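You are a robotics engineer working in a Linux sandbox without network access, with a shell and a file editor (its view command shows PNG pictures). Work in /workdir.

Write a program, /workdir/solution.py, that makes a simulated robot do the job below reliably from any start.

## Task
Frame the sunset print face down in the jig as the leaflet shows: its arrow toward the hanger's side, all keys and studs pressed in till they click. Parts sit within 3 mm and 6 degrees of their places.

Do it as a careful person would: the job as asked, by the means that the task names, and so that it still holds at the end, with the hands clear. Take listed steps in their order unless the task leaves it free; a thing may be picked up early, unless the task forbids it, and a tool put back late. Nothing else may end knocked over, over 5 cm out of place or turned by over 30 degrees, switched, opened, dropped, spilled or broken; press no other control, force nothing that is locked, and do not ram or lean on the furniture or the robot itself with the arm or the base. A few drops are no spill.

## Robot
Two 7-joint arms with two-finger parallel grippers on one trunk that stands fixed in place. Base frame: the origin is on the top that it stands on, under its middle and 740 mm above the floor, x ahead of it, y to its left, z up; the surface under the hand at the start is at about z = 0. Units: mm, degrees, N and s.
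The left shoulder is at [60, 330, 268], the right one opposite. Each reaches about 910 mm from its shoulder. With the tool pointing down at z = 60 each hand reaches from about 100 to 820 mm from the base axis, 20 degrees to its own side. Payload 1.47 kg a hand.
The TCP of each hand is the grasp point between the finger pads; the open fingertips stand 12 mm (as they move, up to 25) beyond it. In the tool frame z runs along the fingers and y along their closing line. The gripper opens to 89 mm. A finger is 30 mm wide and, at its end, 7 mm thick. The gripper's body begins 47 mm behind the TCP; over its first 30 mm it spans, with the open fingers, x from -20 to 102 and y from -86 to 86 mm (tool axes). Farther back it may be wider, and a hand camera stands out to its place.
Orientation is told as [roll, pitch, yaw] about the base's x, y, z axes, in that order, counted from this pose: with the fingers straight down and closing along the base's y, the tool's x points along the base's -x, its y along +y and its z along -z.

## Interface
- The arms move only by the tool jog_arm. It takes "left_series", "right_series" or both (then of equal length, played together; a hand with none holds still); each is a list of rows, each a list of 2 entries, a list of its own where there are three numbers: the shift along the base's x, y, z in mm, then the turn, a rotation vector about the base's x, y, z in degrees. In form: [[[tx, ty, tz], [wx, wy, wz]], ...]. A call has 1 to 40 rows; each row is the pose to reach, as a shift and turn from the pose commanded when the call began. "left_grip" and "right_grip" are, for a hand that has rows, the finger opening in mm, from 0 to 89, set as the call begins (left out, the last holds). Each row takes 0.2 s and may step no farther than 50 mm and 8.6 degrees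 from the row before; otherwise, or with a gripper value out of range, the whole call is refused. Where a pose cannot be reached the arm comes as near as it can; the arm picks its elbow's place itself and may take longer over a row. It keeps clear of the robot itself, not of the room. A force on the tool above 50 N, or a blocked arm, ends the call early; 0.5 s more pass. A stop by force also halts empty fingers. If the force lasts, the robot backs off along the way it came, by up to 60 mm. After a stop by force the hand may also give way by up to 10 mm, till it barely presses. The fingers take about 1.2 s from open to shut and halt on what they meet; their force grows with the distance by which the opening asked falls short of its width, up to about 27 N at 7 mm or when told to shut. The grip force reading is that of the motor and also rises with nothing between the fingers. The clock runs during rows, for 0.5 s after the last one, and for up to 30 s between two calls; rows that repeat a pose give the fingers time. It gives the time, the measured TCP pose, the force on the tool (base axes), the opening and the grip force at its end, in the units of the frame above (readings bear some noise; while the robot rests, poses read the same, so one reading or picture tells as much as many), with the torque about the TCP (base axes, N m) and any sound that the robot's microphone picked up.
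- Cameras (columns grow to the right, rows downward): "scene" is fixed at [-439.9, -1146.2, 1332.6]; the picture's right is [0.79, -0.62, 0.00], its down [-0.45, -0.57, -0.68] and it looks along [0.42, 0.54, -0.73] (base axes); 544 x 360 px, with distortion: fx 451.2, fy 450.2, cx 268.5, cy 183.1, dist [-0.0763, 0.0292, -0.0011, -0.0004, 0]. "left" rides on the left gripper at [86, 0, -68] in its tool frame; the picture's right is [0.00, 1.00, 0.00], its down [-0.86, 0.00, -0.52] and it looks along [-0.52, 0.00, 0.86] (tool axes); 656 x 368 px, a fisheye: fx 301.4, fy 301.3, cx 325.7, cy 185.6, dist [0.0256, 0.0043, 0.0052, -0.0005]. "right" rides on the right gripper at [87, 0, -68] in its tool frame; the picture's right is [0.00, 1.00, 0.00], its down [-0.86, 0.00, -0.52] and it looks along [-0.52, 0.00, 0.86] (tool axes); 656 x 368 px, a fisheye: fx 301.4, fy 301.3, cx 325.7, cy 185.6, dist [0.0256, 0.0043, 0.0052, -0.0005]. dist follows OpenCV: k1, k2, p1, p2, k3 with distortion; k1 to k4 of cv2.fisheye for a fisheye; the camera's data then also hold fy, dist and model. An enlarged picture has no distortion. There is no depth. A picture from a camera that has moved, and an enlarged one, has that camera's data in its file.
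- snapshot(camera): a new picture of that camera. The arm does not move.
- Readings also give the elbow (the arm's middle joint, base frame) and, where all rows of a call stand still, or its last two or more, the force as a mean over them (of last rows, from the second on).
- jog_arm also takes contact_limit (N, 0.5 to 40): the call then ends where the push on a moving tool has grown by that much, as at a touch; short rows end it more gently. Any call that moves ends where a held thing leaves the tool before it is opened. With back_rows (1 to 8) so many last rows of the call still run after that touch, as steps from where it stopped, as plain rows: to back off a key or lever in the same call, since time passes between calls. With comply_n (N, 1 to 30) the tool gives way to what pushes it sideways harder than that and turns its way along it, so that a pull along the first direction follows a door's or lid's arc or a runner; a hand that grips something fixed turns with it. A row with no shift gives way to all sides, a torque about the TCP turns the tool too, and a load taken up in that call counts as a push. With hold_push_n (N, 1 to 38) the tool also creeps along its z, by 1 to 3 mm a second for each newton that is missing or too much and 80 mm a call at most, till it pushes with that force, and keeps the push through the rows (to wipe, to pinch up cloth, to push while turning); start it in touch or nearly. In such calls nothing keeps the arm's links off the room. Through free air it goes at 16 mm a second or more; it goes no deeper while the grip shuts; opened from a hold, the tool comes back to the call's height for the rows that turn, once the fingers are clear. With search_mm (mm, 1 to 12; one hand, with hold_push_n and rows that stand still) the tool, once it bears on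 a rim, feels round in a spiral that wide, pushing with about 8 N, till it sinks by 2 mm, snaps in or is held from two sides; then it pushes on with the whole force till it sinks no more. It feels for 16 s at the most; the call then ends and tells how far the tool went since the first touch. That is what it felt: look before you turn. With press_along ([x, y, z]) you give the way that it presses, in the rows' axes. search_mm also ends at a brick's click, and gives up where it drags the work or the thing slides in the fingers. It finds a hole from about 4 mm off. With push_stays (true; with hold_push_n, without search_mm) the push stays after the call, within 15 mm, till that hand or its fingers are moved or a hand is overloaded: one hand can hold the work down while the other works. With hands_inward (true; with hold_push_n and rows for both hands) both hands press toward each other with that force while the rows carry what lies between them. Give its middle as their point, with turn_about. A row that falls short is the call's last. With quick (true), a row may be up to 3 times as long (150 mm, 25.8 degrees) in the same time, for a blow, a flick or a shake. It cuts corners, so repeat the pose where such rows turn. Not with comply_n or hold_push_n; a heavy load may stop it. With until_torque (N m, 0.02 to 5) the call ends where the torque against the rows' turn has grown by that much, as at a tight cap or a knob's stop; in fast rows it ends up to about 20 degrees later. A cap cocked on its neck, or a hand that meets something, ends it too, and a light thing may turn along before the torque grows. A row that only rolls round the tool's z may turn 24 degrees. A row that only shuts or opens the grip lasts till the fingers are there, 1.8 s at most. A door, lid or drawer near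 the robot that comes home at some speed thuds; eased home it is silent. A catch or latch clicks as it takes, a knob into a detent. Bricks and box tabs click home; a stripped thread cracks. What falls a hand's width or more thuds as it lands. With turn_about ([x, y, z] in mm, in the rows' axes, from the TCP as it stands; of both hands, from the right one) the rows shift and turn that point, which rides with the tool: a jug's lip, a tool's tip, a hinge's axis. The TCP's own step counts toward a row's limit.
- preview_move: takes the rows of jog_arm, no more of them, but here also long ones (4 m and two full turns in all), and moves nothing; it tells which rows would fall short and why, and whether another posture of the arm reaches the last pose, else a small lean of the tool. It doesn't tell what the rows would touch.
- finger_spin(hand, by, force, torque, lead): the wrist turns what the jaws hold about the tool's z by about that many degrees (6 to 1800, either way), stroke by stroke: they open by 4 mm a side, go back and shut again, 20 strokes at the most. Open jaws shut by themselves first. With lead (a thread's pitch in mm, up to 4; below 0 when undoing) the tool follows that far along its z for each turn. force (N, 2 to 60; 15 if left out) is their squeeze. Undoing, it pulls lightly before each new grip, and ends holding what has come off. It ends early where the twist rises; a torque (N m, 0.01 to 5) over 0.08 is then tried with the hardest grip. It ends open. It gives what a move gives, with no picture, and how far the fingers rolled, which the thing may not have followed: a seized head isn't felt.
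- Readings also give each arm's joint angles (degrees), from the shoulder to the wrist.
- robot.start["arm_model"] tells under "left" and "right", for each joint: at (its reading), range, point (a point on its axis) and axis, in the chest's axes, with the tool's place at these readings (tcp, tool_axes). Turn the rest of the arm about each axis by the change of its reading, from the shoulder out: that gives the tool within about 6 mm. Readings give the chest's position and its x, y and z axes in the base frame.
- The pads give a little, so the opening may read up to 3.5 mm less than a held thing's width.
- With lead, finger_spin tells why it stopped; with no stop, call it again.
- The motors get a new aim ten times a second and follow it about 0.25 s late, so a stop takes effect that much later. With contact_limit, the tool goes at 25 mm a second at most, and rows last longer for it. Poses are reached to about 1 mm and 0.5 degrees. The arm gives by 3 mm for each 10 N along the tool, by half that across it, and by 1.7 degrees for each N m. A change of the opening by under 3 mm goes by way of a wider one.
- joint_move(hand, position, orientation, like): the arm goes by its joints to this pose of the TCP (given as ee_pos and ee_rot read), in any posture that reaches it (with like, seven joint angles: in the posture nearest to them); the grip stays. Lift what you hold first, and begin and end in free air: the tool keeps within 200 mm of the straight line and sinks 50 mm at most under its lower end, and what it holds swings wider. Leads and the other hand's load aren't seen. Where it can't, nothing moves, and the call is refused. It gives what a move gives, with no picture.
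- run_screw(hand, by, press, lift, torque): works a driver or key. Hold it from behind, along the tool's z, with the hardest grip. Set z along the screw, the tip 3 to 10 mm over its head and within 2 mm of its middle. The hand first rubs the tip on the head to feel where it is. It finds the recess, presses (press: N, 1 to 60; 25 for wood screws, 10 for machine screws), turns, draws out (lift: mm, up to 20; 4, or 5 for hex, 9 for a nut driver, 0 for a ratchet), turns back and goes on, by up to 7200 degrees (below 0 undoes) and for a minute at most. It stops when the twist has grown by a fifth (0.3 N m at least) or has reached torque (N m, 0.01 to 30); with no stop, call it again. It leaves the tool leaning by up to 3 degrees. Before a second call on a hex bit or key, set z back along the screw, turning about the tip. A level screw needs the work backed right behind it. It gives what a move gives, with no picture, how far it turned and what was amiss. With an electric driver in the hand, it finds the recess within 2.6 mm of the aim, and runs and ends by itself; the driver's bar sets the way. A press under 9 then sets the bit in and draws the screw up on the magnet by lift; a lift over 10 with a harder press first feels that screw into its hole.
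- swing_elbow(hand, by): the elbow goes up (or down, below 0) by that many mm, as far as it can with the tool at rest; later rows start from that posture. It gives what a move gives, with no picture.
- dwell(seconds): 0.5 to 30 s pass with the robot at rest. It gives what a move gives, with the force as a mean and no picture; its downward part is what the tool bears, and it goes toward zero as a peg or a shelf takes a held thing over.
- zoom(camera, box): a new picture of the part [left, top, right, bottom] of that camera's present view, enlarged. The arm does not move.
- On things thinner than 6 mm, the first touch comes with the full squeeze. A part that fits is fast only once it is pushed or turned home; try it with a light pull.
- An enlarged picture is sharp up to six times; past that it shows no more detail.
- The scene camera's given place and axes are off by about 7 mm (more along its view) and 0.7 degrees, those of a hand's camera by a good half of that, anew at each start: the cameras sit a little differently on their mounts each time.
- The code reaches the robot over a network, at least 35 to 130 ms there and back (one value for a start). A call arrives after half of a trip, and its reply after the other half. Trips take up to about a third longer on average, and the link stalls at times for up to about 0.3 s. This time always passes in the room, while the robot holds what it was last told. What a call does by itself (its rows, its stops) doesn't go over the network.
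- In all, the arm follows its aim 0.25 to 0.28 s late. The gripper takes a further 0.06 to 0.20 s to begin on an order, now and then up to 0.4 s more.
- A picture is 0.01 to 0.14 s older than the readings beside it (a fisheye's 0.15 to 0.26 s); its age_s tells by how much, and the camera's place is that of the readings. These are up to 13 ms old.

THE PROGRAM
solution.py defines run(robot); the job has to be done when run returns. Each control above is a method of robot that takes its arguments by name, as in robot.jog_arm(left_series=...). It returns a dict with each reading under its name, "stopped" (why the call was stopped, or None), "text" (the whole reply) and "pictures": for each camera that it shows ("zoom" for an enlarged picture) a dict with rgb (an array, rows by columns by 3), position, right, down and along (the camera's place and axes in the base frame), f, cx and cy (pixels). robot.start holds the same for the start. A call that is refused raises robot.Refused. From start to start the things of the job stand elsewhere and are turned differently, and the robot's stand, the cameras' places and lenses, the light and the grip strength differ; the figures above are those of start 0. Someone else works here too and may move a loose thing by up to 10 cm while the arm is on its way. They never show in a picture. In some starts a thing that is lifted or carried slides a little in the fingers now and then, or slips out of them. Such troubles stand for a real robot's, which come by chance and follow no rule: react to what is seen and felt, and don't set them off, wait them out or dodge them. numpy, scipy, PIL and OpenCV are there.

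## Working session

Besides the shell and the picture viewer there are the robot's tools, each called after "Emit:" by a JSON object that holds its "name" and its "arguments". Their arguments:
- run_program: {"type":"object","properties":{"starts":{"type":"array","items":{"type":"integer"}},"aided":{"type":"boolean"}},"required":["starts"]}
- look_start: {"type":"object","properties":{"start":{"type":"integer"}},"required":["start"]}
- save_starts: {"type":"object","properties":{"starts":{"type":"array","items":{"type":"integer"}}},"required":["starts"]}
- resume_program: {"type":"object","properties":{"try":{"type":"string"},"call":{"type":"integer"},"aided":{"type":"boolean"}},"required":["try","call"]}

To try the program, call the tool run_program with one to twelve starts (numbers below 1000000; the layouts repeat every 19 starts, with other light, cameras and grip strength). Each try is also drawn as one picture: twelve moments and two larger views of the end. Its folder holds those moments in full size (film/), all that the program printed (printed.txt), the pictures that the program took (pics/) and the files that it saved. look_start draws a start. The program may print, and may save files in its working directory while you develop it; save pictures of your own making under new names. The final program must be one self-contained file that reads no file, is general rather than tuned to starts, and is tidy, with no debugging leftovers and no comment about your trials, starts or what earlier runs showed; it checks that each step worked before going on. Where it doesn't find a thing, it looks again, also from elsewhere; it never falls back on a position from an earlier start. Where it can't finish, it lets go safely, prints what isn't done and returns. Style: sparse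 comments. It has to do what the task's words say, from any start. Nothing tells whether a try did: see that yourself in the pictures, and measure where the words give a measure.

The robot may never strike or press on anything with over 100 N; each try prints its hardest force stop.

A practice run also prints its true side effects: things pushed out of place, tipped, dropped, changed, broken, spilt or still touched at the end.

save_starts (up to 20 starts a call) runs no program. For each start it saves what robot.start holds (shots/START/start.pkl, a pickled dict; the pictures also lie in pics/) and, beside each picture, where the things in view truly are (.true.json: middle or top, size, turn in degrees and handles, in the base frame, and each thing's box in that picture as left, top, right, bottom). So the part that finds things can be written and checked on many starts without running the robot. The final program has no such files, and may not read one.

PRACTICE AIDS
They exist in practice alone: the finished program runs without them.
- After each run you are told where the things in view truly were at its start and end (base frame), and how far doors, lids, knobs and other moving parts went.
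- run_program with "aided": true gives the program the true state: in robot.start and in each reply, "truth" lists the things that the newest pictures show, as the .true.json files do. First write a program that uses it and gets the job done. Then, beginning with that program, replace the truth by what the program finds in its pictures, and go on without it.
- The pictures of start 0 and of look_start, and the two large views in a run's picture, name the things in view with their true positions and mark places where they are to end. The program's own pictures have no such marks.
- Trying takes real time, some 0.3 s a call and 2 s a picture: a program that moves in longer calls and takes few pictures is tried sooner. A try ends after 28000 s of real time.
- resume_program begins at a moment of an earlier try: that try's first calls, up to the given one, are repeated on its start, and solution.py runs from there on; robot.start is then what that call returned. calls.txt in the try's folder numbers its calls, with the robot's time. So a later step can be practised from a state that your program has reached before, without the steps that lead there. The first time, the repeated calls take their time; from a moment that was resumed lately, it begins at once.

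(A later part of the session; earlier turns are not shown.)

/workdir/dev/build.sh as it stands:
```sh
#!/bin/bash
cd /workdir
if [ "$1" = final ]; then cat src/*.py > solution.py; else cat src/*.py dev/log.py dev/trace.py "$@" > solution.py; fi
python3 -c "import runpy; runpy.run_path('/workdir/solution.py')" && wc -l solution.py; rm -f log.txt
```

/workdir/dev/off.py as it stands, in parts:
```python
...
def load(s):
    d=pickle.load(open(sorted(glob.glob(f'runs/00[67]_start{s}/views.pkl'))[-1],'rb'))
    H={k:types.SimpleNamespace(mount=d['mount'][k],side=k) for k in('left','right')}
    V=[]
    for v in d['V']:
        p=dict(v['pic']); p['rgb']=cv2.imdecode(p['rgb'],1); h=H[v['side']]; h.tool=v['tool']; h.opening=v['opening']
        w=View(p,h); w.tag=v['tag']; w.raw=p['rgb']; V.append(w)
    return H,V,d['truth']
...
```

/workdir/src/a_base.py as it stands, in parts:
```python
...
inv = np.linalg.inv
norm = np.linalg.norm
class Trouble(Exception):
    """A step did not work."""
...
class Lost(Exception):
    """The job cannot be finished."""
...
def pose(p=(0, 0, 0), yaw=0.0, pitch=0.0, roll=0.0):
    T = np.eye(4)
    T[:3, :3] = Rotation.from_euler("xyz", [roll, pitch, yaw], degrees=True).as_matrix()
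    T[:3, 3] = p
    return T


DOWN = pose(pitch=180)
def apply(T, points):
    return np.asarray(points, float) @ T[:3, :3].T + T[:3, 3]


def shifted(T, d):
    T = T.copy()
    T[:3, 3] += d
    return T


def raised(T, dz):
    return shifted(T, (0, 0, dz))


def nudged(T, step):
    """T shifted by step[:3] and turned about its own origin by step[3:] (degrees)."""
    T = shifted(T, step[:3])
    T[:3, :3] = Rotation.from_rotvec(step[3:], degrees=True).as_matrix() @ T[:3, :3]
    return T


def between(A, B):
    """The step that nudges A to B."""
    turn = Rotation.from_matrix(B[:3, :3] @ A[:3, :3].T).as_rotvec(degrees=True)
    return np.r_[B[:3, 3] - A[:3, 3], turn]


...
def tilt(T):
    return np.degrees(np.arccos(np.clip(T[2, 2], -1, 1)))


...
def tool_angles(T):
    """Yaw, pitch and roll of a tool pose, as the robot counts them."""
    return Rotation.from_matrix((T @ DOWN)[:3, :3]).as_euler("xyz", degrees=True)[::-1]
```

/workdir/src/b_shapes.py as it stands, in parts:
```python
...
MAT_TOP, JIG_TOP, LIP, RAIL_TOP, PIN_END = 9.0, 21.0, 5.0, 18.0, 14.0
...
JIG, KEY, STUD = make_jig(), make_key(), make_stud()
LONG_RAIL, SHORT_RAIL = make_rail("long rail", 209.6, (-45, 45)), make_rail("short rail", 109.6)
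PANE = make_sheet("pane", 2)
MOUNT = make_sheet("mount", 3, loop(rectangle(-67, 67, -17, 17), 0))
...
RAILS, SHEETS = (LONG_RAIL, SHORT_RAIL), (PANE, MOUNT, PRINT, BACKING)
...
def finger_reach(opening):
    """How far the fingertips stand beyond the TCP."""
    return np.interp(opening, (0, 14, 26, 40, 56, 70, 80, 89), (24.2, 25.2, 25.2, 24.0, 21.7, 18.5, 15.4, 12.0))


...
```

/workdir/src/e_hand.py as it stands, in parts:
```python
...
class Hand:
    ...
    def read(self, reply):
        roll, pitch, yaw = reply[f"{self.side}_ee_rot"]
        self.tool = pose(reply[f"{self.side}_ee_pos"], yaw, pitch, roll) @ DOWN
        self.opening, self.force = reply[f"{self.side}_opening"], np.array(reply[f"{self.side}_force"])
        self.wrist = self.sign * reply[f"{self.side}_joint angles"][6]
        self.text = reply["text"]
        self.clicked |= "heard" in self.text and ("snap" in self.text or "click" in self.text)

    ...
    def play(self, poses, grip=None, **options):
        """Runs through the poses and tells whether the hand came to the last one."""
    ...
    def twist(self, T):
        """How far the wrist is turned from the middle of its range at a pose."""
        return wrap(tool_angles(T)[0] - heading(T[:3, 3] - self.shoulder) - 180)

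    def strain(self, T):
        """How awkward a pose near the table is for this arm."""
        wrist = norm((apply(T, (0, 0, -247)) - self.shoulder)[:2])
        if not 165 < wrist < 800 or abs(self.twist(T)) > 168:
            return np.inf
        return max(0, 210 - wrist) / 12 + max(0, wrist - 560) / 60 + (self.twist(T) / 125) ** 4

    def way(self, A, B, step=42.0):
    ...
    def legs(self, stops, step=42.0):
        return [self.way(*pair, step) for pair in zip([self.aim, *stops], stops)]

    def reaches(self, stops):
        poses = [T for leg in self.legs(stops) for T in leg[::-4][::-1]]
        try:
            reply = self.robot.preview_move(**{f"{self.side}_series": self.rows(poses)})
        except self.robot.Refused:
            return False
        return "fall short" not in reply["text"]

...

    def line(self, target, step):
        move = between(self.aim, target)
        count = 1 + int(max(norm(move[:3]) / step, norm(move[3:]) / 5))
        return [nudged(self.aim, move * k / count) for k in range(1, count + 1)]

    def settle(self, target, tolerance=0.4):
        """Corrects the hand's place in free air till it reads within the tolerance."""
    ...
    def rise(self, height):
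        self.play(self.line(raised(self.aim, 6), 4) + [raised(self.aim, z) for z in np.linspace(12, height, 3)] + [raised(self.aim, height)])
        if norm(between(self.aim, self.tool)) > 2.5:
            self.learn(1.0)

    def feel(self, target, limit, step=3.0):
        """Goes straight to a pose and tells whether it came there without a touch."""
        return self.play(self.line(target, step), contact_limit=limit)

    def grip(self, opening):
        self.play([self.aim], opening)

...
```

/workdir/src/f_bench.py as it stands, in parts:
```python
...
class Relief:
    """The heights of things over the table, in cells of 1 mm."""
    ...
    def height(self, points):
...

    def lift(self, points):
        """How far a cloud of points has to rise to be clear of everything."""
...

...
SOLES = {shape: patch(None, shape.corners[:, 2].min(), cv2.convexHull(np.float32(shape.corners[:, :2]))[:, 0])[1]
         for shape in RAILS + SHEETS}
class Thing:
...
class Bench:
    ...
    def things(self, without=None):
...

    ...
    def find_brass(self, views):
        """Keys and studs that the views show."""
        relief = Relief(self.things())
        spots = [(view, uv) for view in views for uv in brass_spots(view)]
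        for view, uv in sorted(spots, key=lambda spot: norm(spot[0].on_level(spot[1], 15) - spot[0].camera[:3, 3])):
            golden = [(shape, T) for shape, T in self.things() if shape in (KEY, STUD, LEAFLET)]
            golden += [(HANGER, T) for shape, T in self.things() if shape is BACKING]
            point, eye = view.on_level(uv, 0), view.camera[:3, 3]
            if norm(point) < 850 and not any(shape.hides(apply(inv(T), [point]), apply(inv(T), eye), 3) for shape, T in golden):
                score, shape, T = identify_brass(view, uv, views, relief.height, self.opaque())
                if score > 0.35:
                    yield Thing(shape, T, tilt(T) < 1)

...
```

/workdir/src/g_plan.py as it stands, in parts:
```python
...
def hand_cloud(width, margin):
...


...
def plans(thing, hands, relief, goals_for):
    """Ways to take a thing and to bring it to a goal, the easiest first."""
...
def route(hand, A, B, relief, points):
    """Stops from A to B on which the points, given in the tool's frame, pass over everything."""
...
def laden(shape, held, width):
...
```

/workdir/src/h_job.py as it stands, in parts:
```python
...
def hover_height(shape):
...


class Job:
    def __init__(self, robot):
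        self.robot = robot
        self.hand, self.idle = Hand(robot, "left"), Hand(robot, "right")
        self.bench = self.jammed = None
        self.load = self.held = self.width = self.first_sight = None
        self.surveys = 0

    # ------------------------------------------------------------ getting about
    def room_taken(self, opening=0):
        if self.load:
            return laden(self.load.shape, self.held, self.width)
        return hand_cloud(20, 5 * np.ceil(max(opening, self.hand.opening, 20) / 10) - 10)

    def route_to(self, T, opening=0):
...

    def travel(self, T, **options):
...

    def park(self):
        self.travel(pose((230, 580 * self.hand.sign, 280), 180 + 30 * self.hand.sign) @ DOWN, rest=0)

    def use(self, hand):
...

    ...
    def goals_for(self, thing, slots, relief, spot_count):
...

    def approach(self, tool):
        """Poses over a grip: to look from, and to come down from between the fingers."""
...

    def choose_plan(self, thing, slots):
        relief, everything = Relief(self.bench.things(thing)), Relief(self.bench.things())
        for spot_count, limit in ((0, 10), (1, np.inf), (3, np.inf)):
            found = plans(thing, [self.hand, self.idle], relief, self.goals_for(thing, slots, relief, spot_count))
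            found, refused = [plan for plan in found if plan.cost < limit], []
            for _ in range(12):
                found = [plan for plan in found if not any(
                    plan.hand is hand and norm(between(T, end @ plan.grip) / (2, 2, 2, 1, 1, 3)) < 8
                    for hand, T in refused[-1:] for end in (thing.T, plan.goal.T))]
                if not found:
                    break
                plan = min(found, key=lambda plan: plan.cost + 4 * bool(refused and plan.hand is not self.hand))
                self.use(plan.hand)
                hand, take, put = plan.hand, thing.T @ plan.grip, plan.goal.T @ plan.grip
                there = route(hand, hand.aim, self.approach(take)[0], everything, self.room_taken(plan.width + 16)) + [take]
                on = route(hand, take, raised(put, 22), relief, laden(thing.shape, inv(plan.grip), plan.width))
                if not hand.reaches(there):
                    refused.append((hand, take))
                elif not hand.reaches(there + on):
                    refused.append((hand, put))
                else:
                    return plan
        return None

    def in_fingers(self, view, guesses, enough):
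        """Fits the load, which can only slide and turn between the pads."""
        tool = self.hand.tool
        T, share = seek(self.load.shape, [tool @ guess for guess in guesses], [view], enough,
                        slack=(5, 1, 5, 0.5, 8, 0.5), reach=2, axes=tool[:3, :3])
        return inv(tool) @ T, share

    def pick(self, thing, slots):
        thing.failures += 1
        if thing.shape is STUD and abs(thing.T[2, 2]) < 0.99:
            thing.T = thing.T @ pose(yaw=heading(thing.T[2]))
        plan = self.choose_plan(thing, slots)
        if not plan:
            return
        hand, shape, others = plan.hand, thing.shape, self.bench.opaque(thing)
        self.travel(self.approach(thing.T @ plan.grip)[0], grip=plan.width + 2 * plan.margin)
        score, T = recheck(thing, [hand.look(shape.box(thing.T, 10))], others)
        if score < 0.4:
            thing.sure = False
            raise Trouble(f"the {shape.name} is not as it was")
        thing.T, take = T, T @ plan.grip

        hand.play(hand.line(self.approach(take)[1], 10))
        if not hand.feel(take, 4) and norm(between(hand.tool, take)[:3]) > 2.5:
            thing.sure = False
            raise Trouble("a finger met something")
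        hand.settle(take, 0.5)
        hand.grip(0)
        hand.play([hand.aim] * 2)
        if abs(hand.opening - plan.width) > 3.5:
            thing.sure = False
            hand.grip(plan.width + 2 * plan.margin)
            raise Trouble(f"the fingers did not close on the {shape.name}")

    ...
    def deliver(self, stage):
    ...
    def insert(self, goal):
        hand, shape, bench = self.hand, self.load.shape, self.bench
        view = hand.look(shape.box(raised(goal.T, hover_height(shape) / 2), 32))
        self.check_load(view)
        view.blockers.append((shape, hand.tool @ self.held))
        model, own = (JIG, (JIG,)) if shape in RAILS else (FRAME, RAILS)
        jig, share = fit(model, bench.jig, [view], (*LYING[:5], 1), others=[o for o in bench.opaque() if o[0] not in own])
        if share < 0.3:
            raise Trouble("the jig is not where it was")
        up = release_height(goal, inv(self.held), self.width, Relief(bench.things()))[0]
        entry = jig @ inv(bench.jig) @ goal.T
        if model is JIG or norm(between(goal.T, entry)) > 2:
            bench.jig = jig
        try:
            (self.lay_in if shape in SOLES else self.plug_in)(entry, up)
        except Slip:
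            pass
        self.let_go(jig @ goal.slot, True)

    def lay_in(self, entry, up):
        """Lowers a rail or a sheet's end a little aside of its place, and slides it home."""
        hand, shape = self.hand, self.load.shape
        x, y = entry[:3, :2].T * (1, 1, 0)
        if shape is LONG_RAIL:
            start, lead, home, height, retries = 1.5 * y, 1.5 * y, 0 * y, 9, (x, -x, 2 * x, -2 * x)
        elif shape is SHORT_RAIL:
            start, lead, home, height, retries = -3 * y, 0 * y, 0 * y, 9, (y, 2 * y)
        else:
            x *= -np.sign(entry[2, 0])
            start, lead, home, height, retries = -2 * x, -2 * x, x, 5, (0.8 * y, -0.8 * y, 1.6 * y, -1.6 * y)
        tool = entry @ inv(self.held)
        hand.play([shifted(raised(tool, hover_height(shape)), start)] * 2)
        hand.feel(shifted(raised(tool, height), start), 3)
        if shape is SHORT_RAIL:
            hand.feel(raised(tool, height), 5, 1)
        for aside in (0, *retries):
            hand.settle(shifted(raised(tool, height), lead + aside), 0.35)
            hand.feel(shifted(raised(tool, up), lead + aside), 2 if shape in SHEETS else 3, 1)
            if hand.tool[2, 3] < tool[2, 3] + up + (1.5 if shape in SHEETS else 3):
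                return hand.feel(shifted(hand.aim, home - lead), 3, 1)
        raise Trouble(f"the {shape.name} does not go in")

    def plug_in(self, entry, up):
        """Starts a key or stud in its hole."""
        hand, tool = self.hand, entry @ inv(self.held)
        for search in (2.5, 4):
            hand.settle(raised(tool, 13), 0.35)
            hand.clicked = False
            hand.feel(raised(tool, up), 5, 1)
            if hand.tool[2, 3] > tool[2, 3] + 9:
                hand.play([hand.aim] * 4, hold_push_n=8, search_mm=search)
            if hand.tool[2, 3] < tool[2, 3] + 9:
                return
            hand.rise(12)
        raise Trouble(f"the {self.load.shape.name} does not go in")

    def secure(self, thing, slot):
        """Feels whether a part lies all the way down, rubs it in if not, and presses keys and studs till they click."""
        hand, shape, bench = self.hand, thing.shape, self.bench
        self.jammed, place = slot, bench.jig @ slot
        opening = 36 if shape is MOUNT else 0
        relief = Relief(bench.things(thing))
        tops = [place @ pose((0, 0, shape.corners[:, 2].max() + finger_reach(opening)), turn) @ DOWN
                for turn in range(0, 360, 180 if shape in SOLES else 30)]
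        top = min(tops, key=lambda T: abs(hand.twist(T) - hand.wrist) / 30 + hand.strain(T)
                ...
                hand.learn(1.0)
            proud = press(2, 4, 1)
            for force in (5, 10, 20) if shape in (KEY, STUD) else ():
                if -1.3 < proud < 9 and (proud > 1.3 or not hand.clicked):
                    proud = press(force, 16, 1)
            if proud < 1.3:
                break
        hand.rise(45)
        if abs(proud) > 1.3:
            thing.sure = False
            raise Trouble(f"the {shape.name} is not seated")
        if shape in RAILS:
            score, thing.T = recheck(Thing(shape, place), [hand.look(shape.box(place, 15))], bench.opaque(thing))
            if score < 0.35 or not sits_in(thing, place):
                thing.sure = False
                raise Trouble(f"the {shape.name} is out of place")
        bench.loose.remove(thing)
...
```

View /tmp/a.png

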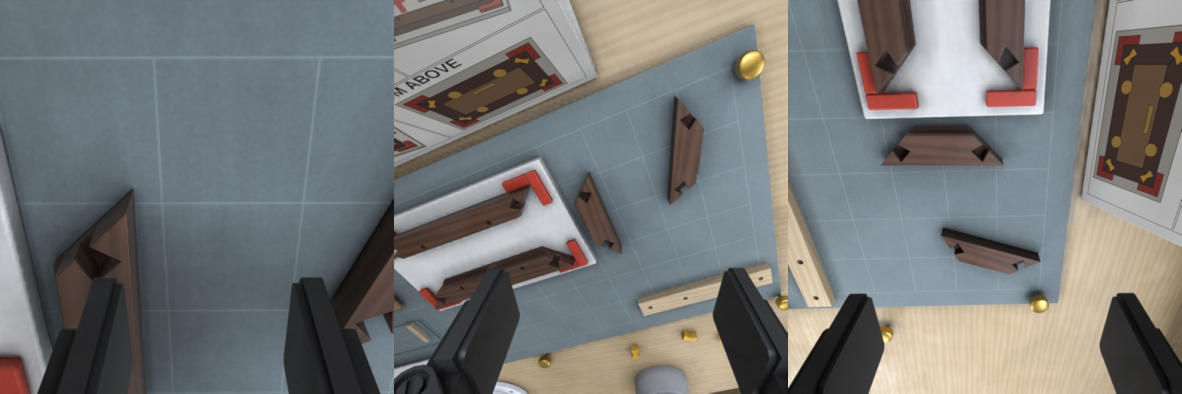

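```bash
cd /workdir && python3 - <<'E'
def sub(f,a,b):
    s=open(f).read(); assert s.count(a)==1,(f,a,s.count(a)); open(f,'w').write(s.replace(a,b))
def cut(f,a,b,new):
    s=open(f).read(); i=s.index(a); j=s.index(b,i); open(f,'w').write(s[:i]+new+s[j:])
open('dev/ed.py','w').write('''def sub(f,a,b):
    f='/workdir/src/'+f; s=open(f).read(); assert s.count(a)==1,(f,a,s.count(a)); open(f,'w').write(s.replace(a,b))
def cut(f,a,b,new):
    f='/workdir/src/'+f; s=open(f).read(); i=s.index(a); j=s.index(b,i); open(f,'w').write(s[:i]+new+s[j:])
''')
H='src/e_hand.py'; J='src/h_job.py'
sub(H,'''        self.wrist = self.sign * reply[f"{self.side}_joint angles"][6]
''','''        joints = reply[f"{self.side}_joint angles"]
        self.wrist, self.wound = self.sign * joints[6], max(map(abs, joints[0:5:2]))
''')
sub(H,'''        wrist = norm((apply(T, (0, 0, -247)) - self.shoulder)[:2])
        if not 165 < wrist < 800 or abs(self.twist(T)) > 168:
            return np.inf
        return max(0, 210 - wrist) / 12 + max(0, wrist - 560) / 60 + (self.twist(T) / 125) ** 4
''','''        own, other = (norm((apply(T, (0, 0, -247)) - self.shoulder * (1, side, 1))[:2]) for side in (1, -1))
        if not 165 < own < 800 or other < 125 or abs(self.twist(T)) > 168:
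            return np.inf
        return max(0, 210 - own, 190 - other) / 12 + max(0, own - 560) / 60 + (self.twist(T) / 125) ** 4
''')
sub(H,'''    def line(self, target, step):''','''    def unwind(self, stops):
        """Goes by the stops to free air and takes a plain posture there."""
        self.play([T for leg in self.legs(stops) for T in leg])
        if self.tool[2, 3] > stops[-1][2, 3] - 80:
            self.read(self.robot.joint_move(hand=self.side, position=stops[-1][:3, 3].tolist(),
                                            orientation=tool_angles(stops[-1])[::-1].tolist(), like=[0, -30, 0, 110, 0, 80, 0]))
            self.aim = self.tool

    def line(self, target, step):''')
sub(J,'''    def park(self):
''','''    def unwind(self, beyond):
        if self.hand.wound > beyond:
            self.hand.unwind(self.route_to(pose((340, 330 * self.hand.sign, 370), 180) @ DOWN))

    def park(self):
        self.unwind(110)
''')
cut(J,'''    def choose_plan(''','''    def in_fingers(''','''    def choose_plan(self, thing, slots):
        """The easiest plan that the arm can follow."""
        relief, everything, refused = Relief(self.bench.things(thing)), Relief(self.bench.things()), []

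        def like_refused(plan, refusals):
            return any(plan.hand is hand and norm(between(T, end @ plan.grip) / (2, 2, 2, 1, 1, 3)) < 8
                       for hand, T in refusals for end in (thing.T, plan.goal.T))

        def cost(plan):
            return plan.cost + 0.8 * sum(hand is plan.hand for hand, _ in refused) + 2 * bool(refused and plan.hand is not self.hand)

        for spot_count, limit in ((0, 10), (1, np.inf), (3, np.inf)):
            found = plans(thing, [self.hand, self.idle], relief, self.goals_for(thing, slots, relief, spot_count))
            found = [plan for plan in found if plan.cost < limit]
            for _ in range(14):
                found = list(itertools.dropwhile(lambda plan: like_refused(plan, refused), sorted(found, key=cost)))
                if not found:
                    break
                plan = found[0]
                hand, take, put = plan.hand, thing.T @ plan.grip, plan.goal.T @ plan.grip
                self.use(hand)
                hand.grip(plan.width + 2 * plan.margin)
                there = route(hand, hand.aim, self.approach(take)[0], everything, self.room_taken()) + [take]
                on = route(hand, take, raised(put, 22), relief, laden(thing.shape, inv(plan.grip), plan.width))
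                if not hand.reaches(there):
                    refused.append((hand, take))
                elif not hand.reaches(there + on):
                    refused.append((hand, put))
                else:
                    return plan
        return None

''')
sub(J,'''        if not plan:
            return
''','''        if not plan:
            self.dead_ends += 1
            if self.dead_ends > 7:
                raise Lost(f"no way was found to take the {thing.shape.name}")
            thing.sure = False
            return self.unwind(0)
''')
sub(J,"        self.surveys = 0\n","        self.surveys = self.dead_ends = 0\n")
sub(J,"self.travel(self.approach(thing.T @ plan.grip)[0], grip=plan.width + 2 * plan.margin)","self.travel(self.approach(thing.T @ plan.grip)[0])")
sub(J,'"a finger met something"','f"the fingers did not get down to the {shape.name}"')
sub(J,"(self.lay_in if shape in SOLES else self.plug_in)(entry, up)","""ways = {LONG_RAIL: self.lay_long_rail, SHORT_RAIL: self.lay_short_rail, KEY: self.plug_in, STUD: self.plug_in}
            ways.get(shape, self.lay_sheet)(entry, up)""")
cut(J,'''    def lay_in(''','''    def plug_in(''','''    def lay_long_rail(self, entry, up):
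        """Lowers one end, slides it to its stop, lowers the other end and slides the rail outward."""
        hand, (x, y) = self.hand, entry[:3, :2].T
        level, tipped = (entry @ pose((102, 2, up - 7), pitch=pitch) @ pose((-105, 0, 9)) @ inv(self.held) for pitch in (0, 3))
        hand.play(hand.line(raised(tipped, 14), 3) + [raised(tipped, 14)])
        if not hand.feel(tipped, 3, 2):
            raise Trouble("the long rail does not go in")
        hand.feel(shifted(hand.aim, 5.5 * x), 2.5, 0.7)
        hand.feel(raised(nudged(hand.aim, between(tipped, level)), -2), 8, 1.5)
        hand.feel(shifted(hand.aim, -3.5 * y), 3, 0.7)

    def lay_short_rail(self, entry, up):
        """Pushes the mitres together above the stops, eases off and goes down."""
        hand, y, tool = self.hand, entry[:3, 1], entry @ inv(self.held)
        hand.play([shifted(raised(tool, hover_height(SHORT_RAIL)), -3 * y)] * 2)
        hand.feel(shifted(raised(tool, 9), -3 * y), 3)
        for ease in (0.8, 0.3, 1.4, 0):
            hand.settle(shifted(raised(tool, 9), -2 * y), 0.6)
            hand.feel(shifted(hand.aim, 5 * y), 6, 0.7)
            hand.settle(shifted(raised(tool, 9), y * (y @ between(tool, hand.tool)[:3] - ease)), 0.35)
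            hand.feel(raised(hand.aim, up - 9), 5, 1)
            if hand.tool[2, 3] < tool[2, 3] + up + 2.5:
                return hand.feel(shifted(raised(tool, up), -0.5 * y), 3, 0.7)
        raise Trouble("the short rail does not go in")

    def lay_sheet(self, entry, up):
        """Dips the low end into the frame and slides it to the rail."""
        hand, tool = self.hand, entry @ inv(self.held)
        x, y = entry[:3, :2].T * (1, 1, 0) * -np.sign(entry[2, 0])
        hand.play([shifted(raised(tool, hover_height(PANE)), -2 * x)] * 2)
        hand.feel(shifted(raised(tool, 5), -2 * x), 3)
        for aside in (0, 0.8, -0.8, 1.6, -1.6):
            hand.settle(shifted(raised(tool, 5), aside * y - 2 * x), 0.35)
            hand.feel(raised(hand.aim, up - 5), 2, 1)
            if hand.tool[2, 3] < tool[2, 3] + up + 1.5:
                return hand.feel(shifted(hand.aim, 3 * x), 3, 1)
        raise Trouble(f"the {self.load.shape.name} does not go in")

''')
cut(J,'''    def secure(''','''        if abs(proud) > 1.3:''','''    def point_at(self, place, every, relief, opening=0):
        """Brings the fingertips over a place, turned by a multiple of every; gives the pose at which they reach it."""
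        hand = self.hand
        top = min((place @ pose((0, 0, finger_reach(opening)), turn) @ DOWN for turn in range(0, 360, every)),
                  key=lambda T: abs(hand.twist(T) - hand.wrist) / 30 + hand.strain(T)
                  + 100 * (relief.lift(apply(T, hand_cloud(opening, 0))) > 1))
        self.travel(raised(top, 16), grip=opening)
        hand.settle(raised(top, 16), 0.8)
        return top

    def shove_in(self, relief):
        """Slides the fingertips over the rails to the opening, to push in a sheet that rests on them."""
        for x, y, turn in [(0, 78.5, 90), (0, 78.5, 270)] + [(x, 28.5, turn) for turn in (0, 180) for x in (55, -55)]:
            place = self.bench.jig @ pose(yaw=turn) @ pose((x, y + 7 + 9, RAIL_TOP))
            self.hand.feel(raised(self.point_at(place, 180, relief), -3), 2, 1.5)
            self.hand.feel(shifted(self.hand.aim, -9 * place[:3, 1]), 6, 1.5)
            self.hand.rise(20)

    def secure(self, thing, slot):
        """Feels whether a part lies all the way down, and presses keys and studs till they click."""
        hand, shape, bench = self.hand, thing.shape, self.bench
        self.jammed, place = slot, bench.jig @ slot
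        relief = Relief(bench.things(thing))

        def press(force, depth):
            hand.feel(raised(top, -depth), force, 1)
            return hand.tool[2, 3] - top[2, 3]

        for attempt in range(3 if shape in SHEETS else 1):
            if attempt:
                self.shove_in(relief)
            top = self.point_at(raised(place, shape.corners[:, 2].max()), 180 if shape in SOLES else 30, relief, 36 * (shape is MOUNT))
            proud = press(2, 4)
            for force in (5, 10, 20) if shape in (KEY, STUD) else ():
                if -1.3 < proud < 9 and (proud > 1.3 or not hand.clicked):
                    proud = press(force, 16)
            hand.rise(45)
            if proud < 1.3:
                break
''')
sub(J,'''        if self.load:
            return self.deliver(shape)''','''        self.unwind(160 if self.load else 110)
        if self.load:
            return self.deliver(shape)''')
sub('src/f_bench.py','''                if score > 0.35:
                    yield Thing(shape, T, tilt(T) < 1)''','''                if score > 0.35:
                    yield Thing(shape, T, tilt(T) < 1 and abs(apply(T, shape.corners)[:, 2].min() - relief.height(T[:3, 3])) < 2)''')
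E
dev/build.sh; for s in 16 3 10 15; do grep -c snap runs/015_start$s/log.txt; done; grep -h -A7 'SECURE <key' runs/015_start3/log.txt | grep contact_limit | sed -E 's/ M\[[^]]*\]//' | cut -c1-200
```

```text
1766 solution.py
8
7
8
8
   #277 t413 r n19 d[  0.   0. -18.] {'contact_limit': 2} -> [373.3,25.1,66.2] [0.0,0.1,-134.8] F[0.4,0.8,0.3] o0.0 g22.7 heard: snap | stopped in row 17 (right hand): touch
   #301 t451 r n19 d[  0.   0. -18.] {'contact_limit': 2} -> [451.0,25.4,66.6] [-0.2,-0.3,135.1] F[0.9,1.0,1.3] o0.1 g22.2 stopped in row 17 (right hand): touch
   #302 t453 r n18 d[  0.    0.  -17.5] {'contact_limit': 5} -> [451.0,25.9,65.3] [-0.1,-0.3,135.1] F[-0.3,-0.7,0.4] o0.1 g22.8 heard: snap | stopped in row 5 (right hand): touch
   #337 t512 l n19 d[  0.   0. -18.] {'contact_limit': 2} -> [372.7,202.5,66.0] [-0.1,0.2,135.2] F[0.1,-0.2,0.6] o0.3 g22.4 heard: snap | stopped in row 17 (left hand): touch
   #375 t563 l n19 d[  0.   0. -18.] {'contact_limit': 2} -> [449.9,204.5,66.1] [-0.1,0.2,-134.7] F[-0.6,-0.1,1.2] o0.0 g23.0 heard: snap | stopped in row 16 (left hand): touch
```

```bash
cd /workdir && python3 - <<'E'
s=open('dev/trace.py').read()
if '_cap' not in s:
    s+='''
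_step=Job.step
def _cap(s,shape):
    if s.robot.t>2200 or s.robot.n>1500: raise Lost('dev cap')
    return _step(s,shape)
Job.step=_cap
'''
open('dev/trace.py','w').write(s)
E
dev/build.sh
```

```text
1772 solution.py
```

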